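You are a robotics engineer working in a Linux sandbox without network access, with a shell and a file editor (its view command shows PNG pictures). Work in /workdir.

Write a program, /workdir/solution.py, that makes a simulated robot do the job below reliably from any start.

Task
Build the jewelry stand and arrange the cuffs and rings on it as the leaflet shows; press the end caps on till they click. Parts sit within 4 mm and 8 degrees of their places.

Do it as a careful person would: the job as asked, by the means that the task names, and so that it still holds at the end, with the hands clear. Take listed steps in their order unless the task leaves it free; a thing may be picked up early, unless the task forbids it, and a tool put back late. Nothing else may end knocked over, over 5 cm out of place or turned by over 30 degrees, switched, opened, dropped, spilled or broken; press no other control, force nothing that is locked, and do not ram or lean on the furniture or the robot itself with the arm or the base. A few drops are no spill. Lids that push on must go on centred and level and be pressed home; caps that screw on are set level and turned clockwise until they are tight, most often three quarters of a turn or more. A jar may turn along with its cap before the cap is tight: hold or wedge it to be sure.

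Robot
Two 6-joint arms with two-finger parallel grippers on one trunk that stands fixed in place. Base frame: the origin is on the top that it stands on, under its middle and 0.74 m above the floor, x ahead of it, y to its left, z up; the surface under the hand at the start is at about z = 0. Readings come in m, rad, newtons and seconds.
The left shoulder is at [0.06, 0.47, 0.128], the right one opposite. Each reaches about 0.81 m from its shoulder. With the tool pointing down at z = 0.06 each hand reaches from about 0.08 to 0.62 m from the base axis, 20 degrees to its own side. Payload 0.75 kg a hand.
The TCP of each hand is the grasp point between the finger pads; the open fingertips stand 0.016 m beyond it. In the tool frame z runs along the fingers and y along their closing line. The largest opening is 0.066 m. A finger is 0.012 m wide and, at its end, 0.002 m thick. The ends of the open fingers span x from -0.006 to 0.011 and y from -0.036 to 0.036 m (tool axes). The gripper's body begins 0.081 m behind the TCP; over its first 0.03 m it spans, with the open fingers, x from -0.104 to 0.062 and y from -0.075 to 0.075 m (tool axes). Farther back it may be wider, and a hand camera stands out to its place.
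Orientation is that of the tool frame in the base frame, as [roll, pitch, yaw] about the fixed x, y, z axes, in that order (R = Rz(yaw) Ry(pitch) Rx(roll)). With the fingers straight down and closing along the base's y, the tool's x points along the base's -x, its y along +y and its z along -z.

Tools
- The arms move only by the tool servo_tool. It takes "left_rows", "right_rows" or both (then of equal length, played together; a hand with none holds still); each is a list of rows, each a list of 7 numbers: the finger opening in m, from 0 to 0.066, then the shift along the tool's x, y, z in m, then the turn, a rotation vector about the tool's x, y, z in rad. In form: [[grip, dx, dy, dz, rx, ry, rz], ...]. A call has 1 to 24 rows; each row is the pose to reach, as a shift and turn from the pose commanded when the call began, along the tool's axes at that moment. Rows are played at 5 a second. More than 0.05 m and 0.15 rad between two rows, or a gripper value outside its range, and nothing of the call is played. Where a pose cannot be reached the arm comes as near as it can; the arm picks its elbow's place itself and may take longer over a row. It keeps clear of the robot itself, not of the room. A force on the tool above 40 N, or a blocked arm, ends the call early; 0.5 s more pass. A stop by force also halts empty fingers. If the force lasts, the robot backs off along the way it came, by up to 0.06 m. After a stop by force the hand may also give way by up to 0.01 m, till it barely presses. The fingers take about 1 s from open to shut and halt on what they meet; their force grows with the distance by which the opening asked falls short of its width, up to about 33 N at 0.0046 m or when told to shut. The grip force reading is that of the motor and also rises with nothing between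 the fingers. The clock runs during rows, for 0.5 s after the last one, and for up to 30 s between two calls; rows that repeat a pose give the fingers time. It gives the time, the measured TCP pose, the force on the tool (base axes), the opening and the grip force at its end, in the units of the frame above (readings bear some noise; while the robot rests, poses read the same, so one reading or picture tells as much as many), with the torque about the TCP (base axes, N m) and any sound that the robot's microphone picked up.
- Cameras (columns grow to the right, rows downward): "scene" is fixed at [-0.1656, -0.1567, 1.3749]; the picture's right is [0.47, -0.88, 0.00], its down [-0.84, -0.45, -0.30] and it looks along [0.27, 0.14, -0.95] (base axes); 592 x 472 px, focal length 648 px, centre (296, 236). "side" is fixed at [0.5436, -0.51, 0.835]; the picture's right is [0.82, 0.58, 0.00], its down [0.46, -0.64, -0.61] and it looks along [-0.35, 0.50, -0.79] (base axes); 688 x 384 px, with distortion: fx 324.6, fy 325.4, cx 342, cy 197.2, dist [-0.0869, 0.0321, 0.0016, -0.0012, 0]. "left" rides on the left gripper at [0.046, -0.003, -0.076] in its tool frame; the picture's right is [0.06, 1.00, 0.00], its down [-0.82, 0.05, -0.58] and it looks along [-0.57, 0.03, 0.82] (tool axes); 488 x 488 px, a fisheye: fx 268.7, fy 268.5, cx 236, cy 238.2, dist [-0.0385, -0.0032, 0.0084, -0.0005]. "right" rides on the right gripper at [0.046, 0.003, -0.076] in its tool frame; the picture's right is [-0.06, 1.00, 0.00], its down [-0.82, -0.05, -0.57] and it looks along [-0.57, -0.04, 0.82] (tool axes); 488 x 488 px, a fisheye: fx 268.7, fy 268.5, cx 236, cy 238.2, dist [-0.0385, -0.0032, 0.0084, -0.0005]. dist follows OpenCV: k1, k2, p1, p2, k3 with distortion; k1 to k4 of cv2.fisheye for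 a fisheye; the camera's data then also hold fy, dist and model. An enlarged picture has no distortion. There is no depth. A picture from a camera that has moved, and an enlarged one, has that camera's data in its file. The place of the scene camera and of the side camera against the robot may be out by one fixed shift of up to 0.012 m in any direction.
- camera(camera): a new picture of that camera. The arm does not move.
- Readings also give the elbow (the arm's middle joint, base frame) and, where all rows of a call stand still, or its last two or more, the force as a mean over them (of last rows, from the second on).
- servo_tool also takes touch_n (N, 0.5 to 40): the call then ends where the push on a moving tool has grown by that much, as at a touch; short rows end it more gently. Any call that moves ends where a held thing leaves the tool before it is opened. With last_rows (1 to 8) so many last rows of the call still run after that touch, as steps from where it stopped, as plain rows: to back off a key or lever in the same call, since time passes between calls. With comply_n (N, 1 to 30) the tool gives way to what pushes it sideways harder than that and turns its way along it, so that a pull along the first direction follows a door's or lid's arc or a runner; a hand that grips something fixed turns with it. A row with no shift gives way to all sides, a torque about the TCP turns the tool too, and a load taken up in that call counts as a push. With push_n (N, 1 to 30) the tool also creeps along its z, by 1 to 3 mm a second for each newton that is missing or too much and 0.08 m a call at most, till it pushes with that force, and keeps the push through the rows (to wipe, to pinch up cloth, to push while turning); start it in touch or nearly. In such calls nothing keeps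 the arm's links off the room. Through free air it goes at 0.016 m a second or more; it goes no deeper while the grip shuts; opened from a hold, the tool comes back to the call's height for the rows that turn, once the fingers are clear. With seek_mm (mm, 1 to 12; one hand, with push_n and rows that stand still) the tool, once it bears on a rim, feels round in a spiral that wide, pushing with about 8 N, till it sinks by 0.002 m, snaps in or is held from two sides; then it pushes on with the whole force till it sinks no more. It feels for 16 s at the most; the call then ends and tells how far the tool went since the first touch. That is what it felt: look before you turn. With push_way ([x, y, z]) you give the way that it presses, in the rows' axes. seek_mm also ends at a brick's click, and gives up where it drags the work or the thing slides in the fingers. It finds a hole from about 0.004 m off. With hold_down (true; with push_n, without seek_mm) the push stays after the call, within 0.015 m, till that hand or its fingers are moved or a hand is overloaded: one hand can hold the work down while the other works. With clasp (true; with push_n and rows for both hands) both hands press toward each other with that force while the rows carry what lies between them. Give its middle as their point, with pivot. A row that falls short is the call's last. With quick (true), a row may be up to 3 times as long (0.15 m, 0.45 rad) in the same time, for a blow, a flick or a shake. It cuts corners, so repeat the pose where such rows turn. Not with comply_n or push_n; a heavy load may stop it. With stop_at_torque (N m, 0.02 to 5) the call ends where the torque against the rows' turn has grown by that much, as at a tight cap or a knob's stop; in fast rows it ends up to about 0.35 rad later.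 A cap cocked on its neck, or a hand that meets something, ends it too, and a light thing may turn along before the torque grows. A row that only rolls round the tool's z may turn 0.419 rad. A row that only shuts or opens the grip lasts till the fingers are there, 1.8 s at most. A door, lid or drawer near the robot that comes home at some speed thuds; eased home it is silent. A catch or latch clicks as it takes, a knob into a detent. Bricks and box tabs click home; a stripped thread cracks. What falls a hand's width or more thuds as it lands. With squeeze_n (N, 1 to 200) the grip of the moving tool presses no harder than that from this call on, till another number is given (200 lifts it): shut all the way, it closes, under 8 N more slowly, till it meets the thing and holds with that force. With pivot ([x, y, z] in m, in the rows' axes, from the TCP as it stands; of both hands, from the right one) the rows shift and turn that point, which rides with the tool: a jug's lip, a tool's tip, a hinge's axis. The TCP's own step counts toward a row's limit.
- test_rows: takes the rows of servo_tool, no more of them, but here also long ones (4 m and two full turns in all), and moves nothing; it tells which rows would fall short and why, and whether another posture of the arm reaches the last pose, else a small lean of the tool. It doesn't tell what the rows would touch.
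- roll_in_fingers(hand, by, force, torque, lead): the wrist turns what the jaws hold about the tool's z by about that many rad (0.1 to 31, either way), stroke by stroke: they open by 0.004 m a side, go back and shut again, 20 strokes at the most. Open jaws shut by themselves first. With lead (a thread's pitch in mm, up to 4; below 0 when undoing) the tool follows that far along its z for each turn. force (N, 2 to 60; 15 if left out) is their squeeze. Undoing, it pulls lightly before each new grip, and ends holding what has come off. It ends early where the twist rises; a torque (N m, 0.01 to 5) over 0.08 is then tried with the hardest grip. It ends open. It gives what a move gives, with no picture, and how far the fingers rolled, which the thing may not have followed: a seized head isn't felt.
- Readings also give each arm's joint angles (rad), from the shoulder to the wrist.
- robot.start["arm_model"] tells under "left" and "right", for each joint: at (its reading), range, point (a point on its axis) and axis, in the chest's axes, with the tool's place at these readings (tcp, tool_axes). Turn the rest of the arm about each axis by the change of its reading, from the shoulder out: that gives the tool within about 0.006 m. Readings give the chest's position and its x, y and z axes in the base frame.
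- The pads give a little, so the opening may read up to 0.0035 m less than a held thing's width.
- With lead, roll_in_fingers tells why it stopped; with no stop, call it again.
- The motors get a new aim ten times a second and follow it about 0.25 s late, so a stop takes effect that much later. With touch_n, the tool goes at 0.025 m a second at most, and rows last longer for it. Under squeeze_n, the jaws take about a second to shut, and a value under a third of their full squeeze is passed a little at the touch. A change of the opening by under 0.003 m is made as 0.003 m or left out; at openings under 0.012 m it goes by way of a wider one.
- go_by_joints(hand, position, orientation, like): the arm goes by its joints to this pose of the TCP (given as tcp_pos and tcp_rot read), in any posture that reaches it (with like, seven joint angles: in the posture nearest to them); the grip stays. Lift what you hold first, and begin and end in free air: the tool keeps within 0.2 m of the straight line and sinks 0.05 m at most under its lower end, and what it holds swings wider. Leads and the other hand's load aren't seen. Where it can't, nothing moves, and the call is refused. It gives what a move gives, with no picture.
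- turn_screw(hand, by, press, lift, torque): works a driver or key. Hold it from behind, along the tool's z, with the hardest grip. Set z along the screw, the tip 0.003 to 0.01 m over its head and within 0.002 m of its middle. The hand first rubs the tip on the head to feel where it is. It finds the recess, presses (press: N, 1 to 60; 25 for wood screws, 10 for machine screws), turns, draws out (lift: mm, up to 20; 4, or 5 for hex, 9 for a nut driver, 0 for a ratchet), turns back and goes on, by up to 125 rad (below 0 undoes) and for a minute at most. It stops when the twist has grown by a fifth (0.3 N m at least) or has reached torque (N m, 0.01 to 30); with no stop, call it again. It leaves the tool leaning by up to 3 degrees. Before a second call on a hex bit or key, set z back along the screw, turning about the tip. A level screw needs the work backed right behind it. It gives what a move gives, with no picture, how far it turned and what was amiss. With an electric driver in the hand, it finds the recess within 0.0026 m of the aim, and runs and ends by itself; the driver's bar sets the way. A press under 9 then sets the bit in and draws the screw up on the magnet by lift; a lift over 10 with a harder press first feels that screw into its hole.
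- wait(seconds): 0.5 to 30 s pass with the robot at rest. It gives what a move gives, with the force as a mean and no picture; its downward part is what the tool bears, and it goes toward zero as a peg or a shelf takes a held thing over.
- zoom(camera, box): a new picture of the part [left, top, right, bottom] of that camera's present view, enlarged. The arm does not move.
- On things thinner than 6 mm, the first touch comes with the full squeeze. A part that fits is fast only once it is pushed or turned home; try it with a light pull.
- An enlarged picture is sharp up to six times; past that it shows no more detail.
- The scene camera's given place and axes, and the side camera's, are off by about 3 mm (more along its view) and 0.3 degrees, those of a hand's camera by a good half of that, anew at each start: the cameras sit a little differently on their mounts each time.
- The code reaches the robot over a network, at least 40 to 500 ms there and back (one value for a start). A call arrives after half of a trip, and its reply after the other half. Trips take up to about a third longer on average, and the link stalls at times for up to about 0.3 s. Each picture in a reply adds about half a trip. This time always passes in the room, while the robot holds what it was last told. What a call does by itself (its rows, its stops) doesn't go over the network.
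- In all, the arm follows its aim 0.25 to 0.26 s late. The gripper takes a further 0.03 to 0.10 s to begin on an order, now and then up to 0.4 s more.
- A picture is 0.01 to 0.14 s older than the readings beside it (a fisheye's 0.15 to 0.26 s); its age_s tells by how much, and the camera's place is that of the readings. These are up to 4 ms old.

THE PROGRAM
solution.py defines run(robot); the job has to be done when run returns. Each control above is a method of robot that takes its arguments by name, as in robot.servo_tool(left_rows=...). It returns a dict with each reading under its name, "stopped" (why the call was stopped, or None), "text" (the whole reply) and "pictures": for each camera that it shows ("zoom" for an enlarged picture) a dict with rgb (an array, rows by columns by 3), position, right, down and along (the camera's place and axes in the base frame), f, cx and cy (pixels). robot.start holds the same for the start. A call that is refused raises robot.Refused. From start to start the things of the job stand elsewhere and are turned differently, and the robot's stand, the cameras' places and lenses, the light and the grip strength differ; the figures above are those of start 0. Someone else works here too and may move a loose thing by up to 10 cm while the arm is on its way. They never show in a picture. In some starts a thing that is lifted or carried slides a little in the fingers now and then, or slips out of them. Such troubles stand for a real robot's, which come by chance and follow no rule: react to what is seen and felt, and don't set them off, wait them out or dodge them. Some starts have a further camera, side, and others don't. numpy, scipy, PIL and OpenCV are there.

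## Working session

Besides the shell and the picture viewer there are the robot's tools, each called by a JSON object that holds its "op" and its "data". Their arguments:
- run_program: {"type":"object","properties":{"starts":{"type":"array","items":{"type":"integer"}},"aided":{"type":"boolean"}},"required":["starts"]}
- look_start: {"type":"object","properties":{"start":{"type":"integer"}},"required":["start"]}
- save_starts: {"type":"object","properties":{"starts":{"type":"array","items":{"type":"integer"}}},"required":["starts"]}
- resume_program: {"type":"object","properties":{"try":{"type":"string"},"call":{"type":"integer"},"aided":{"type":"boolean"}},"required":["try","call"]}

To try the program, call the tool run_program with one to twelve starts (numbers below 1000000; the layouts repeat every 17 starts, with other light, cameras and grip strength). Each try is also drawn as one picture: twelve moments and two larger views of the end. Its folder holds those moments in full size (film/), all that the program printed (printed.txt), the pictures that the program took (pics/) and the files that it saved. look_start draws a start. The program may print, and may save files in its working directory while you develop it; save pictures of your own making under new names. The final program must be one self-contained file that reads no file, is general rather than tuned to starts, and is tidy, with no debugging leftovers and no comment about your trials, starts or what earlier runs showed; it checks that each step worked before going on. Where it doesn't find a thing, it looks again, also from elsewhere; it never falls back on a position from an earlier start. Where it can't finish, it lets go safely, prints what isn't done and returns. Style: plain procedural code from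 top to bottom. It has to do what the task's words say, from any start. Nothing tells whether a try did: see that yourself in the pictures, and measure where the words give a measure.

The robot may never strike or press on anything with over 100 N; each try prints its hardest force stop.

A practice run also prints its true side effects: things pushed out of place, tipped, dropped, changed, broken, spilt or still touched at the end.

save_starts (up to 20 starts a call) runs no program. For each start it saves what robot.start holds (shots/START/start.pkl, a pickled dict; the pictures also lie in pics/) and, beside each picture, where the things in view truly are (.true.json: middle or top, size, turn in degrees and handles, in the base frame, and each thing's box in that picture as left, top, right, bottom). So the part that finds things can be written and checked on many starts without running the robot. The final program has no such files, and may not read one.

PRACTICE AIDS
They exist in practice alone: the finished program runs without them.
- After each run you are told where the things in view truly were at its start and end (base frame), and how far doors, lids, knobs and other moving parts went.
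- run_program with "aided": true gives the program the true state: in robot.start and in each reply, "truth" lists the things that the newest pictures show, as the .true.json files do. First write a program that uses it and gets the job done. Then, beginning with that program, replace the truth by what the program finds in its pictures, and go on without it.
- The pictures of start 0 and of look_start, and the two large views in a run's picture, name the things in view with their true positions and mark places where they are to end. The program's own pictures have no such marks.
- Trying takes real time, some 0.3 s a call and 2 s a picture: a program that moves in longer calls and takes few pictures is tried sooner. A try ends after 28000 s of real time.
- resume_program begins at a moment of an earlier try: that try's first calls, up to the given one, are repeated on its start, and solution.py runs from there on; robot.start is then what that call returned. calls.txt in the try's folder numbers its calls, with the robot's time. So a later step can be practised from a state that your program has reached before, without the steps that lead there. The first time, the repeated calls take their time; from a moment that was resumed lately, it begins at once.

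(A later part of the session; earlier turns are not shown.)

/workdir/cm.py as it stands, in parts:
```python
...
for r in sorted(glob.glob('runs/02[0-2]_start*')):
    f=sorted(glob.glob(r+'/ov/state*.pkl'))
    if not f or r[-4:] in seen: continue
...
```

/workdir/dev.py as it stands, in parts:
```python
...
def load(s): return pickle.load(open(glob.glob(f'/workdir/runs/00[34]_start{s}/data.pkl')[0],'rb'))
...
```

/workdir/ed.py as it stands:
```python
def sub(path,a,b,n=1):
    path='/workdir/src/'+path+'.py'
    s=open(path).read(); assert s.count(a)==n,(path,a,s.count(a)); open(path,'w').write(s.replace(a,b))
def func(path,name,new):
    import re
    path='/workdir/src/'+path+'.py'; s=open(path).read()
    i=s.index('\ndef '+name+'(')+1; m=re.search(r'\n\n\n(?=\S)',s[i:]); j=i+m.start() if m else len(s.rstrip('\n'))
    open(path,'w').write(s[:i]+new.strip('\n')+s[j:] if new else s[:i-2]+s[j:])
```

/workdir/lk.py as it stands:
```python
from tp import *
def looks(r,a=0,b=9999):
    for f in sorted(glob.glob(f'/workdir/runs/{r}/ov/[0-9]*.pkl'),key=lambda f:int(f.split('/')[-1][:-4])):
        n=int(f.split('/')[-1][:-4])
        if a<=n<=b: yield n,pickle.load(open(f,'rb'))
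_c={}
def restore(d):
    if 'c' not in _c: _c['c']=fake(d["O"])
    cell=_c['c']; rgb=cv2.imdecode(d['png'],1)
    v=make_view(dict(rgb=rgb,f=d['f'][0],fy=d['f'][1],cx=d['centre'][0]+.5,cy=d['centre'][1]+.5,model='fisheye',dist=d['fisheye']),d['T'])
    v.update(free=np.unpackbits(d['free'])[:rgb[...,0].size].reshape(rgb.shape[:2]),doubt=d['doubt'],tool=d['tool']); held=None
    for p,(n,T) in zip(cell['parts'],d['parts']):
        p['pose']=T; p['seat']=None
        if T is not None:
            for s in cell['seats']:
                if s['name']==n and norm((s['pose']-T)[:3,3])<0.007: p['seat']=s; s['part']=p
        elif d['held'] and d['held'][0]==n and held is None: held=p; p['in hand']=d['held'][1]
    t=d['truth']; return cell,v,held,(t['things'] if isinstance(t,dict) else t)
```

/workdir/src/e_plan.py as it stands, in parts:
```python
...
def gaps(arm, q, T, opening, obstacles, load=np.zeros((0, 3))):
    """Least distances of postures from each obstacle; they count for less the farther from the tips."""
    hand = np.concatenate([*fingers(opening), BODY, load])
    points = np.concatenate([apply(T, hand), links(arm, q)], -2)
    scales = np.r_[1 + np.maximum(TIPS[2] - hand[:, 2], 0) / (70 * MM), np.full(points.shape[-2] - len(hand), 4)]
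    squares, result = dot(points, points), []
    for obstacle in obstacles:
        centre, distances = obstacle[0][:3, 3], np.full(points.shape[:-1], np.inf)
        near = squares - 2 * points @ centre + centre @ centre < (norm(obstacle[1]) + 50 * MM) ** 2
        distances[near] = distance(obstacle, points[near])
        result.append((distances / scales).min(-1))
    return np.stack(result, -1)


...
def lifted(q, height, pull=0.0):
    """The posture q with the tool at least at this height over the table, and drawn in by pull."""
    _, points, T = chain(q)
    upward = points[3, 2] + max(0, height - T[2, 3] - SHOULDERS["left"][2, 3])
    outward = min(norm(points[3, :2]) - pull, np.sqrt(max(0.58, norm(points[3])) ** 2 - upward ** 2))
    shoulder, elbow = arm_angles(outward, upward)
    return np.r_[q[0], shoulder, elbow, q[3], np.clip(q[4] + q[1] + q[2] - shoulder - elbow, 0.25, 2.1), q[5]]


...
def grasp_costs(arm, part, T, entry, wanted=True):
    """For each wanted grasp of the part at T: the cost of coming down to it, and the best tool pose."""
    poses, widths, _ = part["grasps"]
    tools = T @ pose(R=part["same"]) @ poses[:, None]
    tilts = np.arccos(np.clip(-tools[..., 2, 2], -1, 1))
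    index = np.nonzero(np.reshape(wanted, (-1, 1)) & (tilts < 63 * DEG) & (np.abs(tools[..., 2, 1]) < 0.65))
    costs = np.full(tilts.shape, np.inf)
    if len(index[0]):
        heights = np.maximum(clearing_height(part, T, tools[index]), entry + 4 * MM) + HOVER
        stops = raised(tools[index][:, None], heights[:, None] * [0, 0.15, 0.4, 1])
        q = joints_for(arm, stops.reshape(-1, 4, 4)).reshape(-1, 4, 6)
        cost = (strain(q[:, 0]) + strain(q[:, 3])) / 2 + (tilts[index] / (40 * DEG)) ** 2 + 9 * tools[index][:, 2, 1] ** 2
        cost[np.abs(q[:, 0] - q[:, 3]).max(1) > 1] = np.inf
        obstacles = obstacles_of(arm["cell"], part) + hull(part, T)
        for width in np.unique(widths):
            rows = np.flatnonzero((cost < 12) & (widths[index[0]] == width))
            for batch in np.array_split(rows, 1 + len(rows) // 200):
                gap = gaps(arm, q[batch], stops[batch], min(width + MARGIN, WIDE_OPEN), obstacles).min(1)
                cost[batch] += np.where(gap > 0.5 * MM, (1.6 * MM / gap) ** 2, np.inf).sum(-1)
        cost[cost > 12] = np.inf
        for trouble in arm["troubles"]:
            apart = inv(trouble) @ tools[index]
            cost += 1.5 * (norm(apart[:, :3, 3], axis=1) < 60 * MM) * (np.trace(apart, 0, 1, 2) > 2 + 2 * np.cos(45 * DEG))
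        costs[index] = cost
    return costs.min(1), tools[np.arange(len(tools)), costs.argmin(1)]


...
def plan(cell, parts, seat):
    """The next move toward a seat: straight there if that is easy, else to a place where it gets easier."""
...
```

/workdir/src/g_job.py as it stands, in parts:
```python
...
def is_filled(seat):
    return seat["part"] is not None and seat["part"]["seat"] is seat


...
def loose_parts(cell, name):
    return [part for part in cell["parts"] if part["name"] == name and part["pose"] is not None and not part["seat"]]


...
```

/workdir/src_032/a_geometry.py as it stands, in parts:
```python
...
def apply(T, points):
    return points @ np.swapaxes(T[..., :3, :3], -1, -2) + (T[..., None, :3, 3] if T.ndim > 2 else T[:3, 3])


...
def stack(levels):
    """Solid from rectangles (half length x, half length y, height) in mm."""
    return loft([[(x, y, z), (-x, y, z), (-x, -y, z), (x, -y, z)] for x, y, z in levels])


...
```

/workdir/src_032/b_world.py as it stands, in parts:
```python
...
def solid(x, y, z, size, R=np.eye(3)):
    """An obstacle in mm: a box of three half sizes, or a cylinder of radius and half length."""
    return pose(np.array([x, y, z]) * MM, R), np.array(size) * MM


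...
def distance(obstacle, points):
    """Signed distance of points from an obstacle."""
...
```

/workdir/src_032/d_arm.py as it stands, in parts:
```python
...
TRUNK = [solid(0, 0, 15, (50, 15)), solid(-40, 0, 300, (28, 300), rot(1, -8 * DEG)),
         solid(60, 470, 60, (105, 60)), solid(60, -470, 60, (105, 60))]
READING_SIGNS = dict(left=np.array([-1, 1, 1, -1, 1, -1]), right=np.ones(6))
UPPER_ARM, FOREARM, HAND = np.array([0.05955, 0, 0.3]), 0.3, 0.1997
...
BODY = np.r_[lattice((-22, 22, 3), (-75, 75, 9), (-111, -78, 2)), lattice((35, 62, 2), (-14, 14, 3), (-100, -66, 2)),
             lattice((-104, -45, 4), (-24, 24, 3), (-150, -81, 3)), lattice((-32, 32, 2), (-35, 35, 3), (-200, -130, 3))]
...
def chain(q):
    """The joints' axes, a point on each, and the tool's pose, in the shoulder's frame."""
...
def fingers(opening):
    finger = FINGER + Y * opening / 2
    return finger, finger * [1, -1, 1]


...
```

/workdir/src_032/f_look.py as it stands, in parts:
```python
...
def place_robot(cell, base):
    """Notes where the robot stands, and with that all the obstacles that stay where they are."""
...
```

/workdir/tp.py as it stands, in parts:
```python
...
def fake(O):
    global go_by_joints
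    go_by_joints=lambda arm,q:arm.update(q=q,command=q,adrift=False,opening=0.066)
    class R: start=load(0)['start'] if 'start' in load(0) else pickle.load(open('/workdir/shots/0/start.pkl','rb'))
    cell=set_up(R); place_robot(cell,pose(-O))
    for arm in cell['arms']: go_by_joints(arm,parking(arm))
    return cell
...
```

```bash
cd /workdir && export OMP_NUM_THREADS=1 OPENBLAS_NUM_THREADS=1; cat > /tmp/pl.py <<'E'
import sys; sys.path.insert(0,'/workdir')
from lk import *
np.set_printoptions(precision=0,suppress=True,linewidth=200)
done=set()
for r in sorted(glob.glob('/workdir/runs/03[124]_*'))[::-1]:
    k=int(r.split('start')[1])%17
    if k in done: continue
    done.add(k); o=[]
    for f in sorted(glob.glob(r+'/ov/state*.pkl')):
        d=pickle.load(open(f,'rb')); cell=fake(d['O']); place_robot(cell,d['base'])
        for a,b in zip(cell['arms'],d['arms']): a.update(b); a['troubles']=[]
        for p,(T,s,*x) in zip(cell['parts'],d['parts']): p.update({'pose':T,'seat':None if s is None else cell['seats'][s]})
        for s,(p,c,t) in zip(cell['seats'],d['seats']): s.update(part=None if p is None else cell['parts'][p],clicked=c)
        seat=[s for s in cell['seats'] if not is_filled(s)][:1]
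        if not seat or d['seats'][[s is seat[0] for s in cell['seats']].index(True)][2]!=1: continue
        parts=loose_parts(cell,seat[0]['name'])
        near=[min(norm((p['pose']-a['shoulder'])[:2,3]) for a in cell['arms']) for p in parts]
        if not parts or min(near)>0.21: continue
        m=plan(cell,parts,seat[0]); o.append('%s r%.0f '%(seat[0]['name'],min(near)*1e3)+('NONE' if not m else '%s %.1f %s t%.0f'%(m['arm']['hand'][0],m['cost'],'' if m['target'] is seat[0] else 'VIA',np.degrees(np.arccos(-m['take'][2,2])))))
    print(k,' | '.join(o),flush=True)
E
python3 /tmp/pl.py > /tmp/before.txt; cat > e3.py <<'E'
from ed import *
sub('d_arm','''         solid(60, 470, 60, (105, 60)), solid(60, -470, 60, (105, 60))]
''','''         solid(60, 470, 90, (60, 90)), solid(60, -470, 90, (60, 90))]
# The room round its own foot that an arm refuses to enter, in the shoulder's frame.
FOOT = solid(0, 0, -128, (124, 92))
''')
sub('e_plan','''    """Least distances of postures from each obstacle; they count for less the farther from the tips."""''',
'''    """Least distances of postures from each obstacle and from the arm's foot; far from the tips they count for less."""''')
sub('e_plan','''    return np.stack(result, -1)
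''','''    result.append((distance(FOOT, apply(chain(q)[2], hand)) / scales[:len(hand)]).min(-1))
    return np.stack(result, -1)
''')
E
python3 e3.py; python3 /tmp/pl.py > /tmp/after.txt; paste -d'\n' /tmp/before.txt /tmp/after.txt; cat > /tmp/c.py <<'E'
import sys; sys.path.insert(0,'/workdir')
from lk import *
S,F=pickle.load(open('/tmp/sf.pkl','rb')); Ts=np.array([T for _,T in S])
P=apply(Ts,np.r_[BODY,fingers(.066)[0],fingers(.066)[1]])
print(np.percentile(np.minimum(distance(FOOT,P),distance(solid(0,0,-38,(60,90)),P)).min(1)*1e3,[0,5,50,90,97,100]))
E
python3 /tmp/c.py
```

```text
11 
11 
9 gold cap r191 l 3.7  t31
9 gold cap r191 l 3.7  t31
8 red ring r186 r 2.3  t0
8 red ring r186 r 2.3  t0
7 velvet bar r205 l 1.3  t9 | gold cap r204 l 3.4  t20
7 velvet bar r205 l 1.3  t9 | gold cap r204 l 3.4  t20
6 silver cuff r198 r 1.4  t10 | black cuff r173 r 1.3  t10
6 silver cuff r198 r 1.4  t10 | black cuff r173 r 1.5  t20
5 gold cap r179 r 2.3  t10 | gold cap r179 l 1.8  t0 | silver cuff r208 r 6.9  t33
5 gold cap r179 r 2.3  t10 | gold cap r179 l 2.2  t10 | silver cuff r208 r 6.9  t33
4 walnut upright r175 l 2.2  t30 | velvet bar r209 l 1.4  t10 | silver ring r173 r 2.9  t0 | red ring r205 r 2.3  t0
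4 walnut upright r175 l 2.2  t30 | velvet bar r209 l 1.4  t10 | silver ring r173 r 3.0  t10 | red ring r205 r 2.5  t0
3 walnut upright r207 l 2.1  t30 | walnut upright r207 l 5.6  t50
3 walnut upright r207 l 2.1  t30 | walnut upright r207 l 9.1 VIA t0
2 walnut upright r190 r 2.5  t30 | walnut upright r190 l 7.4 VIA t9 | gold ring r131 r 4.7  t30
2 walnut upright r190 r 2.5  t30 | walnut upright r190 l 7.4 VIA t9 | gold ring r131 r 3.9  t20
1 gold cap r180 l 4.0  t30 | gold cap r180 l 1.9  t1 | green ring r149 r 3.3  t20
1 gold cap r180 l 4.0  t30 | gold cap r180 l 2.1  t1 | green ring r149 r 2.8  t10
0 gold cap r195 l 4.1  t30
0 gold cap r195 l 4.1  t30
16 black cuff r186 r 1.2  t10 | pink dish r207 r 3.3  t10
16 black cuff r186 r 1.2  t10 | pink dish r207 r 3.3  t10
15 
15 
14 walnut upright r207 r 3.0  t40 | walnut upright r207 l 0.9  t10 | black cuff r190 r 1.7  t20
14 walnut upright r207 r 3.0  t40 | walnut upright r207 l 0.9  t10 | black cuff r190 r 1.7  t20
13 gold cap r179 l 3.8  t30
13 gold cap r179 l 3.8  t30
12 
12 
10 
10 
[-27.48 -17.6   -9.13  -5.2   -3.13  -0.94]
```

```bash
cd /workdir && grep -a "silver cuff\|black cuff\|SETBACK" runs/034_start1097/log.txt | grep -av "inspect\|roll" | cut -c1-190 | head -30; echo; awk '/PLAN [0-9]* silver ring/,/SETBACK/' runs/034_start1087/log.txt | cut -c1-190 | head -40
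```

```text
4    found black cuff [ -45.8 -367.3   28.1][ 0.  0. 16.] m0.51 err[ 0.2 -1.3 -0.9] tilt 0/0
4    found silver cuff [-212.  -35.    8.][100.  89. -79.] m0.48 err[ 0.  -0.1 -0. ] tilt 90/90
662 PLAN 389 silver cuff left cost 11.8 VIA [-128.5  -82.4   16.8][-0. 90.  0.] w56 tilts 1 0 0.3s
671   sight 393 silver cuff 0.55/0.48 0.59/0.54 0.55/0.49 moved [-0.2 -0.2  0.4  0.3 -0.   1.2] [-212.2  -35.3    8.4][109.  89. -69.] err[-0.1 -0.4  0.3] tilt 90/90
678   sight 399 silver cuff 0.54/0.43 0.63/0.53 0.54/0.42 moved [ 0.5  0.1  0.3  0.4  0.1 -0.7] [-211.7  -35.2    8.7][147.  90. -31.] err[ 0.3 -0.3  0.7] tilt 90/90
682   tint silver cuff 0.14 0.15 -0.18
682 SETBACK 402 what was taken for the silver cuff is the black cuff
699 PLAN 416 silver cuff right cost 3.7 VIA [-128.5  -82.4   28.1][0. 0. 0.] w56 tilts 0 0 0.2s
708   sight 419 silver cuff 0.72/0.68 0.58/0.42 0.73/0.68 moved [-0.1  0.9 -0.5  0.1 -0.1 -0.1] [ -45.9 -366.4   27.6][ 0. -0. 16.] err[ 170.1 -331.4   23.6] tilt 0/90
713   sight 423 silver cuff 0.69/0.65 0.47/0.37 0.69/0.65 moved [ 0.1 -0.  -0.3  0.1 -0.1  0.1] [ -45.8 -366.4   27.3][ 0. -0. 16.] err[ 170.1 -331.5   23.3] tilt 0/90
718   tint silver cuff 0.07 0.06 -0.59
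718 SETBACK 427 what was taken for the silver cuff is the black cuff
732 PLAN 440 silver cuff right cost 11.7 VIA [-128.5  -82.4   16.8][-0. 90.  0.] w56 tilts 0 0 0.3s
745   sight 444 silver cuff 0.59/0.53 0.61/0.50 0.59/0.52 moved [-0.5  0.3  0.4 -0.   0.1 -0.7] [-212.2  -34.9    9.1][123.  90. -57.] err[-0.2  0.   1.1] tilt 90/90
748   sight 447 silver cuff 0.61/0.55 0.63/0.55 0.61/0.54 moved [-0.2  0.2  0.5 -0.2 -0.1  1.1] [-212.4  -34.8    9.6][111.  90. -67.] err[-0.4  0.1  1.5] tilt 90/90
755   tint silver cuff -0.06 -0.12 0.30
791   sight 474 silver cuff 0.72/0.67 moved [-0.2 -0.2  0.7  0.  -0.  -1. ] [-128.1  -81.3   17.5][64. 90. 63.] err[-0.1 -0.4  0.5] tilt 90/90
791 PUT silver cuff aside [-128.1  -81.3   17.5][64. 90. 63.]
791 PLAN 474 silver cuff left cost 8.3 direct w56 tilts 40 50 0.2s
812   sight 480 silver cuff 0.58/0.53 0.59/0.55 0.58/0.53 moved [ 0.6 -0.1  0.1 -0.3  0.2  0. ] [-127.5  -81.4   17.6][97. 90. 96.] err[ 0.5 -0.5  0.6] tilt 90/90
815   sight 483 silver cuff 0.57/0.53 0.58/0.53 0.57/0.53 moved [ 0.4 -0.  -0.3 -0.   0.   0.1] [-127.2  -81.5   17.3][113.  90. 112.] err[ 0.8 -0.5  0.3] tilt 90/90
824   tint silver cuff -0.02 -0.09 0.30
895   sight 537 silver cuff 0.61/0.49 0.68/0.61 0.61/0.50 moved [-1.7 -1.   0.2  0.1  0.1  0. ] [33.2 17.2 88.7][ -0.   0. -90.] err[-0.8 -0.8 -0.3] tilt 0/4
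895 PUT silver cuff seated [33.2 17.2 88.7][ -0.   0. -90.]
895 PLAN 537 black cuff right cost 3.4 direct w56 tilts 30 30 0.1s
914   sight 543 black cuff 0.83/0.81 0.56/0.48 0.83/0.82 moved [-0.3  0.1  0.  -0.   0.  -0.1] [ -46.1 -366.4   27.4][ 0. -0. 16.] err[-0.1 -0.4 -1.6] tilt 0/0
917   sight 546 black cuff 0.77/0.75 0.49/0.47 0.80/0.76 moved [ 0.2  0.   0.4 -0.2  0.1  0.1] [ -46.  -366.3   27.8][ 0. -0. 16.] err[ 0.  -0.3 -1.2] tilt 0/0
917   tint black cuff 0.06 -0.02 -0.36
980   sight 585 black cuff 0.84/0.82 moved [-2.8  0.2  0.1 -0.  -0.   0. ] [ 33.7 -17.4  88.6][-0. -0. 90.] err[-0.3 -0.4 -0.4] tilt 0/3
980 PUT black cuff seated [ 33.7 -17.4  88.6][-0. -0. 90.]

1355 PLAN 791 silver ring right cost 6.2 direct w22 tilts 50 40 1.6s
1367     travel 793 r 12s q [ -24.    9.  129.   44.   73. -139.] miss [-11.1  -2.   -3.5 -11.2   0.1  -3. ] 
1368   look 795 r sup 0.69 len 0.35  corr [-0.8  0.8 -0.1] [ 1.5 -1.4 -0.3] rest [-0.4  0.9 -0.2  0.2 -1.4 -0.2]
1368   sight 795 silver ring 0.38/0.28 0.51/0.49 0.50/0.49 moved [ 1.4 -5.2 -0.4  0.1 -0.  -3.3] [ -27.1 -399.6   10.5][ 136.   90. -136.] err[-0.1 -2.6  0.5] tilt 90/35
1371       glide 796 z42.6 miss [-1.1 -3.5 -0.9 -5.2 -3.4 -2.4] F [-0.5  0.1 -0.8] sag [  5.6   3.5 -10.9   3.5   0.1  -1.4] band [0.8 1.2 0.6 1.8 1.5 0.4]
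1372       glide 797 z42.6 miss [-1.  -1.3 -0.2 -3.  -2.2  4.1] F [-0.1 -0.8 -0.5] sag [  6.9   3.9 -11.1   5.6  -0.2   0.2] band [1.  1.2 0.6 2.1 1.5 0.9]
1373       glide 798 z42.6 miss [ 0.5 -1.2  0.  -2.2 -4.8 -5.8] F [ 0.9 -0.7 -0.5] sag [  8.3   4.6 -11.8   4.7   1.3   1.3] band [1.1 1.3 0.6 2.  1.4 1. ]
1375       glide 799 z42.6 miss [-1.4  0.   0.3  0.3  3.1  3.3] F [-0.3  0.5 -0.4] sag [  8.6   5.3 -12.3   6.2   0.1   0.8] band [1.1 1.3 0.7 1.8 1.2 1. ]
1376       glide 800 z42.6 miss [-0.  -0.4 -0.7  0.4  3.9  1. ] F [ 0.8 -0.2 -0.5] sag [  8.7   4.  -11.4   7.   -0.4   0.1] band [1.1 1.3 0.6 1.9 1.3 1. ]
1377   look 802 r sup 0.69 len 0.35  corr [-0.3  1.   0. ] [-0.3 -1.5  0.1] rest [-0.   2.  -0.3 -0.5 -2.5 -0.7]
1377   sight 802 silver ring 0.44/0.39 0.49/0.39 0.42/0.38 moved [ 0.   1.7 -0.9  0.3 -0.   2.7] [ -27.1 -397.9    9.6][ 0. 90. 90.] err[-0.1 -0.9 -0.4] tilt 90/35
1379       glide 803 z41.7 miss [-1.9  0.2 -0.6  1.2  3.   3.9] F [-1.  -1.1 -0.7] sag [  9.1   3.9 -12.8   8.2  -1.    1. ] band [1.2 1.3 0.8 1.8 1.2 0.9]
1381       glide 804 z41.7 miss [ 0.3  0.  -0.3  0.1 -1.6 -3.3] F [ 0.1 -1.1 -0.6] sag [  9.3   4.  -13.3   7.1  -0.    1.5] band [1.2 1.3 0.8 1.6 1.1 0.9]
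1381   tint silver ring 0.16 0.30 0.20
1382       glide 805 z25.1 miss [-0.7  0.4  0.1  1.4  2.2  4.3] F [-0.5 -0.3 -0.7] sag [  8.8   3.7 -13.2   8.   -1.1   1.4] band [1.2 1.2 0.8 1.8 1.3 1. ]
1384       glide 806 z22.1 miss [-0.3  0.   0.6  0.4  0.8  2.5] F [-1.6 -0.1 -0.8] sag [  8.8   4.1 -12.9   8.8  -2.1   1. ] band [1.2 1.3 0.8 1.9 1.4 1. ]
1385     grip 0.0 -> 1.7 32.9
1385 SETBACK 807 the fingers missed the silver ring
1445 PLAN 838 silver ring right cost 2.8 direct w22 tilts 22 10 4.9s
1456     travel 840 r 12s q [-11.  -4. 132.  24.  56.  61.] miss [-0.1 -0.7  0.8 -1.   2.   4.9] 
1458   look 842 r sup 0.93 len 0.17  corr [ 1.2 -0.5  0.4] [-0.2  3.7 -0.4] rest [-0.1 -1.3  0.  -0.7  0.5 -0.3]
1458   sight 842 silver ring 0.65/0.60 0.66/0.61 0.60/0.53 0.58/0.49 0.63/0.56 moved [-1.5  1.2 -0.5  0.1  0.6  0.4] [ -37.5 -395.9    9. ][ 149.   10. -162.] err[-0.5  0.1 -1. ] tilt 148/37
1460       glide 843 z38.4 miss [-1.8  0.6 -0.7 -0.8  7.1  1.4] F [-0.2  0.9 -1. ] sag [  5.3   5.  -10.4   7.9  -4.9  -2.2] band [1.1 1.3 0.7 2.1 1.5 1.2]
1462       glide 844 z38.4 miss [ 1.3 -0.6  0.4 -1.9 -4.3 -3.8] F [ 1.4 -0.5  0.3] sag [ 5.5  5.2 -9.9  7.8 -3.7 -2.9] band [1.1 1.3 0.7 2.1 1.4 1.3]
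1463       glide 845 z38.4 miss [-0.5 -0.1  0.   1.8  0.6 -2.1] F [ 1.6  0.4 -0.7] sag [  6.2   5.6 -10.4   7.1  -3.9  -2.5] band [1.1 1.3 0.6 2.1 1.4 1.2]
1464   look 847 r sup 0.94 len 0.16  corr [ 0.   0.1 -0.5] [-0.  0.  0.] rest [-0.1 -1.3  0.  -0.6  0.3  0.3]
1464   sight 847 silver ring 0.62/0.55 0.62/0.53 0.59/0.51 0.59/0.52 0.59/0.52 0.61/0.52 0.59/0.53 0.63/0.50 0.62/0.55 moved [-0.2 -0.1  0.6  0.1 -1.1 -0.7] [ -37.7 -396.     9.6][ 149.   11
1466       glide 848 z39.0 miss [ 1.4 -0.4  0.2  0.5 -2.8 -4.9] F [ 1.4  0.1 -0.1] sag [ 6.6  5.2 -9.7  6.3 -3.1 -3. ] band [1.1 1.3 0.7 2.  1.3 1.3]
1468       glide 849 z39.0 miss [-0.2  0.  -0.3 -0.6 -0.1  0.1] F [ 1.9 -0.2 -0.2] sag [  6.5   5.2 -10.1   6.3  -2.6  -3. ] band [1.1 1.3 0.7 1.9 1.4 1.3]
1468   tint silver ring 0.16 0.29 0.09
1470       glide 850 z24.5 miss [-1.5  0.1 -0.2 -0.6  3.4  3.3] F [-1.1  0.4 -1.6] sag [  6.4   5.7 -11.    7.3  -3.4  -2.9] band [1.1 1.3 0.6 2.1 1.5 1.3]
1471       glide 851 z21.5 miss [-0.2  0.2  0.5 -0.1 -2.2 -2.1] F [-0.7 -0.1  0.3] sag [  6.3   6.9 -11.7   6.9  -2.9  -3.3] band [1.1 1.4 0.5 2.  1.4 1.3]
1472     grip 0.0 -> 21.1 32.8
1475       glide 853 z61.6 miss [ 0.3 -0.5  0.7 -2.7 -1.7  3.7] F [ 0.8 -0.5 -0.7] err[-0.8 -0.5 -0.1] tilt 148/37
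1483     travel 855 r 8s q [54. 12. 95. -4. 62. 11.] miss [ 9.8  9.  -3.2  7.1  2.3  5.1] 
1484   look 857 r sup 0.79 len 0.55  corr [ 0.  -4.3 -1.9] [-0.9 -1.8  0.5] rest [ 0.7  0.4 -0.7 -0.   4.2  1.9]
1484   inhand 857 0.74 0.72 0.73 0.73 0.75 slid [-0.3 -0.   0.2 -0.   2.6  0. ] err[ 0.9 -0.  -1.5] tilt 177/6
1484   aim 0.84 goal [0. 0. 0.] err[ 0.9 -0.  -1.5] tilt 177/6
1487       glide 858 z106.5 miss [-1.   3.6  2.3 11.5  4.5  0.7] F [0.5 0.2 0.2] sag [ 2.   3.5 -7.7  0.3 -4.  -4.1] band [1.2 1.4 0.9 2.5 1.4 1.4]
1488       glide 859 z106.5 miss [-0.1  2.3  0.6  8.  -1.7  1.7] F [1.8 1.  0.5] sag [ 1.4  3.3 -7.  -1.  -1.8 -3.8] band [1.2 1.4 0.9 2.5 1.3 1.4]
```

```bash
cd /workdir; cat build.sh; wc -l src/*.py; ls runs | tail -5; grep -n "TRIES" src/*.py
```

```text
#!/bin/bash
# build.sh [extra pieces...]
cd /workdir/src; cat a_geometry.py b_world.py c_vision.py d_arm.py e_plan.py f_look.py g_job.py $(for p in "$@"; do echo $p.py; done) > ../solution.py; cd ..; python3 -m py_compile solution.py && wc -l solution.py
   201 src/a_geometry.py
   163 src/b_world.py
   383 src/c_vision.py
   210 src/d_arm.py
    46 src/e1.py
    26 src/e2.py
   220 src/e_plan.py
   219 src/f_look.py
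   578 src/g_job.py
    33 src/k.py
    33 src/x1.py
    21 src/x2.py
    40 src/x3.py
   212 src/z_debug.py
  2385 total
034_start1095
034_start1096
034_start1097
034_start1099
035_start1091
src/g_job.py:15:TRIES = 12
src/g_job.py:562:            while not is_done(seat) and seat["tries"] < TRIES:
```

```bash
cd /workdir; cat src/a_geometry.py src/b_world.py
```

```text
"""Builds the jewelry stand of the leaflet and arranges the cuffs and rings on it.

Poses are 4 x 4 matrices in the plate's frame: the origin lies on the table under the middle of the
base plate, x points to the leaflet, y to the left and z up. Lengths are in metres.
"""
import cv2
import numpy as np
from numpy.linalg import inv, norm
from scipy.spatial.distance import cdist
from scipy.spatial.transform import Rotation

MM = 0.001
DEG = np.pi / 180
X, Y, Z = np.eye(3)
DOWN = np.diag([-1.0, 1.0, -1.0])
RANDOM = np.random.default_rng(0)


# ------------------------------------------------------------------------------------------ poses

def rot(axis, angle):
    """Turn about the x, y or z axis (0, 1, 2); takes arrays of angles too."""
    angle = np.asarray(angle, float)
    R = np.zeros(angle.shape + (3, 3))
    i, j = (axis + 1) % 3, (axis + 2) % 3
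    R[..., axis, axis] = 1
    R[..., i, i] = R[..., j, j] = np.cos(angle)
    R[..., j, i] = np.sin(angle)
    R[..., i, j] = -np.sin(angle)
    return R


def pose(place=(0, 0, 0), R=np.eye(3)):
    place, R = np.asarray(place, float), np.asarray(R, float)
    T = np.zeros(np.broadcast_shapes(place.shape[:-1], R.shape[:-2]) + (4, 4))
    T[..., :3, :3], T[..., :3, 3], T[..., 3, 3] = R, place, 1
    return T


def at(x, y, z, yaw=0):
    """Pose from millimetres and degrees."""
    return pose(np.array([x, y, z]) * MM, rot(2, yaw * DEG))


def apply(T, points):
    return points @ np.swapaxes(T[..., :3, :3], -1, -2) + (T[..., None, :3, 3] if T.ndim > 2 else T[:3, 3])


def moved(T, step):
    """T shifted by step[:3] and turned about its own origin by the rotation vector step[3:]."""
    step = np.asarray(step, float)
    return pose(T[..., :3, 3] + step[..., :3], Rotation.from_rotvec(step[..., 3:]).as_matrix() @ T[..., :3, :3])


def step_to(T, goal):
    """The step that moved() needs to get from T to goal."""
    return np.r_[goal[:3, 3] - T[:3, 3], Rotation.from_matrix(goal[:3, :3] @ T[:3, :3].T).as_rotvec()]


def raised(T, height):
    return pose(np.multiply.outer(height, Z)) @ T


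def rolled(T, angle):
    """T turned about the y direction, along which the bar lies."""
    return moved(T, np.r_[0, 0, 0, angle * Y])


def unit(v):
    return v / (norm(v, axis=-1, keepdims=True) + 1e-15)


def dot(a, b):
    return (a * b).sum(-1)


def spread(shift, turn):
    """Covariance of a pose from standard deviations in millimetres and degrees (one or three each)."""
    return np.diag(np.r_[np.ones(3) * shift * MM, np.ones(3) * turn * DEG] ** 2)


def carried(covariance, offset):
    """The covariance of a rigid body's pose, taken at a point that lies at an offset."""
    lever = np.eye(6)
    lever[:3, 3:] = np.cross(offset, np.eye(3))
    return lever @ covariance @ lever.T


# ----------------------------------------------------------------------------------------- shapes

def loft(rings, closed=False, pitch=2.5):
    """Solid through a series of vertex rings (mm), with points along its edges and on its faces."""
    V = np.array(list(rings) + ([rings[0]] if closed else []), float) * MM
    quads = np.stack([V[:-1], np.roll(V[:-1], -1, 1), np.roll(V[1:], -1, 1), V[1:]], 2).reshape(-1, 4, 3)
    if not closed:
        quads = np.concatenate([quads, V[:1, ::-1], V[-1:]])
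    area = np.cross(quads[:, 2] - quads[:, 0], quads[:, 3] - quads[:, 1])
    quads, area = quads[norm(area, axis=1) > 1e-10], area[norm(area, axis=1) > 1e-10]
    if dot(area, quads[:, 0]).sum() < 0:
        quads, area = quads[:, ::-1], -area
    normals = unit(area)
    owners = {}
    for face, corners in enumerate(np.rint(quads * 1e7).astype(int).tolist()):
        for k in range(4):
            owners[tuple(corners[k - 1]), tuple(corners[k])] = face, k
    edges = []
    for (a, b), (face, k) in owners.items():
        if a < b and (b, a) in owners and normals[face] @ normals[owners[b, a][0]] < 0.9999:
            start, run = quads[face, k - 1], quads[face, k] - quads[face, k - 1]
            count = max(1, round(norm(run) / (pitch * MM)))
            edges += [(start + run * (i + 0.5) / count, run / count, normals[face], normals[owners[b, a][0]])
                      for i in range(count)]
    points, along, left, right = np.swapaxes(edges, 0, 1)
    sides = np.cross(normals[:, None], np.roll(quads, -1, 1) - quads)
    planes = np.concatenate([normals[:, None], sides], 1)
    faces = RANDOM.choice(len(quads), 160, p=norm(area, axis=1) / norm(area, axis=1).sum())
    skin = (RANDOM.dirichlet(np.ones(4), 160)[..., None] * quads[faces]).sum(1)
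    return dict(points=points, along=along, left=left, right=right, sharp=dot(left, right) < 0.85,
                planes=planes, offsets=dot(planes, quads[:, [0, 0, 1, 2, 3]]),
                skin=skin, skin_normals=normals[faces], radius=norm(V, axis=2).max())


def lathe(profile, axis=2, start=0, end=360, steps=36):
    """Solid of revolution from (radius, height) pairs in mm."""
    order = [0, 1, 2] if axis == 2 else [2, 0, 1]
    angles = np.linspace(start, end, steps + 1) * DEG
    rings = [[np.array([r * np.cos(a), r * np.sin(a), h])[order] for r, h in profile] for a in angles]
    return loft(rings[:-1], True) if end - start == 360 else loft(rings)


def stack(levels):
    """Solid from rectangles (half length x, half length y, height) in mm."""
    return loft([[(x, y, z), (-x, y, z), (-x, -y, z), (x, -y, z)] for x, y, z in levels])


def fork(levels):
    """U-shaped solid from (half thickness, outer y, outer z, inner y, inner z) down one prong, in mm."""
    return loft([[(t, s * y, z), (-t, s * y, z), (-t, s * v, w), (t, s * v, w)]
                 for s, prong in ((1, levels), (-1, levels[::-1])) for t, y, z, v, w in prong])


def hidden(shape, T, points, eye):
    """Which points the shape at pose T hides from the eye."""
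    rays, origin = (points - eye) @ T[:3, :3], (eye - T[:3, 3]) @ T[:3, :3]
    near = np.flatnonzero(origin @ origin - (unit(rays) @ origin) ** 2 < shape["radius"] ** 2)
    result = np.zeros(len(points), bool)
    if not len(near):
        return result
    heights = shape["planes"] @ origin - shape["offsets"]
    facing = heights[:, 0] > 0
    rates = shape["planes"][facing] @ rays[near].T
    reach = heights[facing, :1] / np.maximum(-rates[:, 0], 1e-12)
    inside = (heights[facing, 1:, None] + reach[:, None] * rates[:, 1:] >= 0).all(1)
    result[near] = (inside & (reach < 1 - 0.5 * MM / norm(rays[near], axis=1))).any(0)
    return result


def unhidden(points, eye, blockers):
    seen = np.ones(len(points), bool)
    for shape, T in blockers:
        seen &= ~hidden(shape, T, points, eye)
    return seen


def outline(shape, T, eye, blockers=()):
    """The bits of edge that the eye sees: middles, spans and, on the silhouette, the way outward."""
    pick, outward = np.arange(len(shape["points"])), 0 * shape["points"]
    if "planes" in shape:
        rays = (eye - T[:3, 3]) @ T[:3, :3] - shape["points"]
        left, right = dot(rays, shape["left"]) > 0, dot(rays, shape["right"]) > 0
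        pick, outward = pick[(left != right) | left & shape["sharp"]], shape["left"] + shape["right"]
        outward[left == right] = 0
        blockers = [(shape, T), *blockers]
    pick = pick[unhidden(apply(T, shape["points"][pick]), eye, blockers)]
    return apply(T, shape["points"][pick]), shape["along"][pick] @ T[:3, :3].T, outward[pick] @ T[:3, :3].T


def lines(paths, pitch):
    """Edges that lie on no modelled solid, from paths of corners in mm."""
    edges = []
    for path in paths:
        for a, b in zip(np.array(path[:-1], float), np.array(path[1:], float)):
            count = max(1, round(norm(b - a) / pitch))
            edges += [(a + (b - a) * (i + 0.5) / count, (b - a) / count) for i in range(count)]
    points, along = np.swapaxes(edges, 0, 1) * MM
    return dict(points=points, along=along)


def lattice(xs, ys, zs):
    """Points in mm on a grid; each axis is given as (first, last, count)."""
    return np.stack(np.meshgrid(*(np.linspace(*span) for span in (xs, ys, zs))), -1).reshape(-1, 3) * MM


def rectangle(x, y, length, width, z):
    return [(x + i * length / 2, y + j * width / 2, z) for i, j in ((1, 1), (-1, 1), (-1, -1), (1, -1), (1, 1))]


def circle(x, y, diameter, z, steps):
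    return [(x + diameter / 2 * np.cos(a), y + diameter / 2 * np.sin(a), z)
            for a in np.linspace(0, 2 * np.pi, steps + 1)]



# -------------------------------------------------------------------------------------- the world

def solid(x, y, z, size, R=np.eye(3)):
    """An obstacle in mm: a box of three half sizes, or a cylinder of radius and half length."""
    return pose(np.array([x, y, z]) * MM, R), np.array(size) * MM


def ground_block(x, y, length, width, top):
    return solid(x, y, top / 2, (length / 2, width / 2, top / 2))


PLATE_TOP, SOCKET_FLOOR, POCKET_FLOOR, STAND_X = 29, 16, 14, 35
BLOCKS = [(0, 0, 150, 230, PLATE_TOP), (75, 227.5, 60, 125, 27), (75, -207.5, 40, 100, 27)]
GROUND = [ground_block(72.5, 0, 521, 776, 9)] + [ground_block(*block) for block in BLOCKS]
GROUND += [ground_block(x, y, 8, 12, 13) for x in (-30.5, 1.2) for y in (185.2, 305.3)]
LEAFLET = pose(np.array([129, 0, 9]) * MM, rot(1, 29 * DEG)) @ at(10, 0, 170)
SOCKETS, CONE_HOLES, RECESS = [(STAND_X, -86), (STAND_X, 86)], [(-42, -25), (-42, -80)], (-36, 60)
UPRIGHT_STORE, CONE_STORE = [(75, 190), (75, 265)], [(75, -180), (75, -235)]
FIXTURE = lines(
    [rectangle(*block) for block in BLOCKS] + [rectangle(72.5, 0, 509, 764, 9)]
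    + [rectangle(x, y, 37.6, 17.6, PLATE_TOP) for x, y in SOCKETS]
    + [rectangle(x, y, 37.6, 17.6, 27) for x, y in UPRIGHT_STORE]
    + [circle(x, y, 16.2, PLATE_TOP, 16) for x, y in CONE_HOLES] + [circle(*RECESS, 52.6, PLATE_TOP, 36)], 5)
SCREENS = [(stack([(length / 2 - 1, width / 2 - 1, 9), (length / 2 - 1, width / 2 - 1, top - 0.2)]), at(x, y, 0))
           for x, y, length, width, top in BLOCKS] + [(stack([(12, 215, -170), (12, 215, 175)]), LEAFLET)]

WALLS = [solid(465, 0, 300, (100, 900, 600)), solid(0, 742, 300, (900, 100, 600))]

ON_SIDE, ON_FACE, OVER = rot(0, np.pi / 2), rot(1, np.pi / 2), rot(0, np.pi)
HALF_TURN = np.array([np.eye(3), rot(2, np.pi)])
ROUND = rot(2, np.arange(24) * 15 * DEG)
CUFF_RADII, CUFF_WIDTH, CUFF_ARC = (28, 25.5), 15.6, 133

# Each kind of part: its shape, its hull as obstacles, the turns that leave it the same, the axis that it
# is round about, the ways it can lie (the usual one first, each with the range and step of its heading
# in degrees), the pockets that it may stand in, the axes along which a view tells its ends apart, and
# its holds (closing axis, width, height on the part, how far the tips may reach past).
KINDS = dict(
    upright=dict(shape=fork([(7.9, 17.9, 54.9, 7.2, 54.9), (7.9, 17.9, 52.7, 5, 52.7),
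                             (7.9, 17.9, -53.7, 5, 22.9), (7.9, 16.7, -54.9, 5, 22.9)]),
                 hull=[solid(0, 0, 0, (8, 18, 55))], same=HALF_TURN,
                 lies=[(np.eye(3), 180, 10), (ON_FACE, 360, 6), (ON_SIDE, 360, 6), (OVER, 180, 10)],
                 pockets=[at(x, y, POCKET_FLOOR + 55, 90) for x, y in UPRIGHT_STORE], telling=[0, 2],
                 holds=[("y", 36, 30, (8, 2)), ("y", 36, 10, (8, 2)), ("x", 16, 10, (8, 2))]),
    bar=dict(shape=lathe([(0, -92.7), (3.9, -92.7), (3.9, -76), (16, -76), (16, 76), (3.9, 76), (3.9, 92.7),
                          (0, 92.7)], axis=0),
             hull=[solid(0, 0, 0, (16, 76), ON_FACE), solid(0, 0, 0, (4, 93), ON_FACE)],
             same=np.array([R @ S for R in rot(0, np.arange(24) * 15 * DEG) for S in HALF_TURN]), round=0,
             lies=[(np.eye(3), 180, 4)], holds=[("y", 32, 0, (11, 6))]),
    cap=dict(shape=stack([(0, 0, 7), (10.7, 20.7, 7), (10.7, 20.7, -7), (8.4, 18.4, -7), (8.4, 18.4, 2), (0, 0, 2)]),
             hull=[solid(0, 0, 0, (11, 21, 7))], same=HALF_TURN,
             lies=[(np.eye(3), 180, 10), (OVER, 180, 10), (ON_FACE, 360, 12), (ON_SIDE, 360, 15)],
             telling=[2], holds=[("x", 22, 0, (4.5, 3, 1)), ("y", 42, 0, (4.5, 3, 1))]),
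    cuff=dict(shape=lathe([(CUFF_RADII[k], side * CUFF_WIDTH / 2) for k, side in ((0, -1), (0, 1), (1, 1), (1, -1))],
                          axis=0, start=90 - CUFF_ARC, end=90 + CUFF_ARC, steps=38),
              hull=[solid(0, 0, 0, (28, 8), ON_FACE)], same=HALF_TURN,
              lies=[(np.eye(3), 180, 7.5), (ON_FACE, 360, 15), (OVER, 180, 7.5)], holds=[("y", 56, 0, (8, 3))]),
    cone=dict(shape=lathe([(0, -33), (6.5, -33), (7.5, -32), (7.5, 11), (1.9, 33), (0, 33)], steps=24),
              hull=[solid(0, 0, 0, (7.5, 33))], same=ROUND, round=2, lies=[(ON_FACE, 360, 10), (np.eye(3), 1, 1)],
              pockets=[at(x, y, POCKET_FLOOR + 33) for x, y in CONE_STORE], telling=[0, 1, 2],
              holds=[("y", 15, 0, (8, 2))]),
    ring=dict(shape=lathe([(10.9, -4.5), (10.9, 4.5), (9.1, 4.5), (9.1, -4.5)]),
              hull=[solid(0, 0, 0, (11, 4.5))], same=np.r_[ROUND, ROUND @ OVER], round=2,
              lies=[(np.eye(3), 1, 1), (ON_FACE, 180, 15)], holds=[("y", 22, 0, (2.7, 1.2, -0.3))]),
    dish=dict(shape=lathe([(0, -13), (25, -13), (25, 12.3), (22, 12.3), (22, -9.5), (0, -9.5)]),
              hull=[solid(0, 0, 0, (25, 13))], same=ROUND, round=2,
              lies=[(np.eye(3), 1, 1), (OVER, 1, 1), (ON_FACE, 360, 15)], telling=[2],
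              holds=[("y", 50, 4, (5, 2, 0))]))

# Each colour: a path in the plane of (red against green, yellow against blue), its width, and the
# range of its brightness against that of the mat.
COLOURS = dict(
    walnut=([(0.21, 0.14), (0.27, 0.25), (0.48, 0.66)], 0.07, (0.0, 1.6)),
    velvet=([(0.27, -0.01), (0.8, 0.05)], 0.1, (0.3, 1.6)),
    gold=([(0.0, 0.3), (0.14, 0.62), (0.24, 0.8), (0.4, 1.35)], 0.08, (0.0, 9)),
    teal=([(-0.35, -0.17), (-1.4, -0.7)], 0.12, (0.0, 9)),
    green=([(-0.3, -0.1), (-0.29, 0.15), (-0.85, 0.2)], 0.12, (0.0, 9)),
    red=([(0.5, 0.15), (0.9, 0.45), (1.4, 0.65)], 0.13, (0.0, 9)),
    pink=([(0.14, 0.02), (0.6, 0.13)], 0.06, (0.8, 9)),
    black=([(-0.02, -0.12), (0.13, 0.16)], 0.06, (0.0, 0.65)),
    silver=([(-0.04, -0.1), (0.15, 0.22)], 0.06, (0.85, 9)))
MAT_HUE = np.float32([-0.07, -0.18])
# Hue and brightness of the upper faces of the cuffs and rings, seen from close by.
TINTS = dict(gold=(0.24, 0.8, 0.06), silver=(0.06, 0.08, 0.06), black=(0.06, 0.08, -0.35),
             teal=(-0.9, -0.4, 0.06), red=(1.1, 0.65, 0.06), green=(-0.5, 0.3, 0.06))

# The parts, the most striking ones first.
PARTS = ["velvet bar", "pink dish", "teal cuff", "green ring", "red ring", "walnut upright", "walnut upright",
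         "walnut cone", "walnut cone", "gold cuff", "gold cap", "gold cap", "gold ring", "black cuff",
         "silver cuff", "silver ring"]

# The leaflet's steps in their order: the part, its place, how far above that (mm) it first meets
# something, and the earlier steps whose parts it goes onto.
STEPS = ([("walnut upright", at(x, y, SOCKET_FLOOR + 55, 90), 13, []) for x, y in SOCKETS]
         + [("velvet bar", at(STAND_X, 0, 98, 90), 44, [0, 1])]
         + [("gold cap", at(x, y, 124, 90), 9, [k]) for k, (x, y) in enumerate(SOCKETS)]
         + [(colour + " cuff", at(STAND_X, y, 88.5, 90), 45, [2])
            for colour, y in (("gold", 54), ("silver", 18), ("black", -18), ("teal", -54))]
         + [("walnut cone", at(x, y, SOCKET_FLOOR + 33), 13, []) for x, y in CONE_HOLES]
         + [(colour + " ring", at(*CONE_HOLES[k], PLATE_TOP + z), 57.5 - z, [9 + k])
            for colour, k, z in (("gold", 0, 4.5), ("silver", 1, 4.5), ("red", 0, 13.5), ("green", 1, 13.5))]
         + [("pink dish", at(*RECESS, SOCKET_FLOOR + 13), 13, [])])


def distance(obstacle, points):
    """Signed distance of points from an obstacle."""
    T, size = obstacle
    d = np.abs((points - T[:3, 3]) @ T[:3, :3])
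    if len(size) == 2:
        d = np.stack([np.hypot(d[..., 0], d[..., 1]), d[..., 2]], -1)
    d = d - size
    return norm(np.maximum(d, 0), axis=-1) + np.minimum(d.max(-1), 0)


def hull(part, T=None):
    return [((part["pose"] if T is None else T) @ place, size) for place, size in part["hull"]]


def blockers_of(parts, but=None):
    return SCREENS + [(part["shape"], part["pose"]) for part in parts if part is not but and part["pose"] is not None]


def ground_height(points, inset=MM):
    height = np.zeros(points.shape[:-1])
    for T, size in GROUND:
        height[(np.abs(points[..., :2] - T[:2, 3]) < size[:2] - inset).all(-1)] = 2 * size[2]
    return height


def set_down(shape, T, height):
    """T shifted up or down so that the lowest point of the shape is at this height."""
    return raised(T, height - apply(T, shape["points"])[:, 2].min())


def settled(shape, T, inset):
    """T tilted and lowered as the shape would come to rest on the steps of the ground."""
    points = shape["points"][::1 + len(shape["points"]) // 800]
    tilts = np.array([(0, 0, 0, a, b, 0) for a in (0, -1, 1, -2, 2) for b in (0, -1, 1, -2, 2)], float)
    for size in (8, 8, 4, 2, 1, 0.5):
        trials = moved(T, tilts * size * DEG)
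        places = apply(trials, points)
        lifts = (ground_height(places, inset) - places[..., 2]).max(1)
        T = raised(trials[lifts.argmin()], lifts.min())
    return T


def is_borne(shape, T):
    """Whether the ground bears a shape on all sides of its middle, and doesn't run through it."""
    points = apply(T, shape["points"])
    feet = points[points[:, 2] < ground_height(points, -3 * MM) + 2.5 * MM] - T[:3, 3]
    return (len(feet) and (feet @ ROUND[:, :, 0].T).max(0).min() > -4 * MM
            and (points[:, 2] - ground_height(points, 3 * MM)).min() > -3 * MM)


def nearest_alike(part, T, wanted):
    """Of the poses in which the part looks as it does at T, the one that is turned least from wanted."""
    turns = T[:3, :3] @ part["same"]
    T = pose(T[:3, 3], turns[dot(turns, wanted[:3, :3]).sum(1).argmax()])
    if "round" in part:
        T = T @ pose(R=rot(part["round"], step_to(T, wanted)[3:] @ T[:3, part["round"]]))
    return T
```

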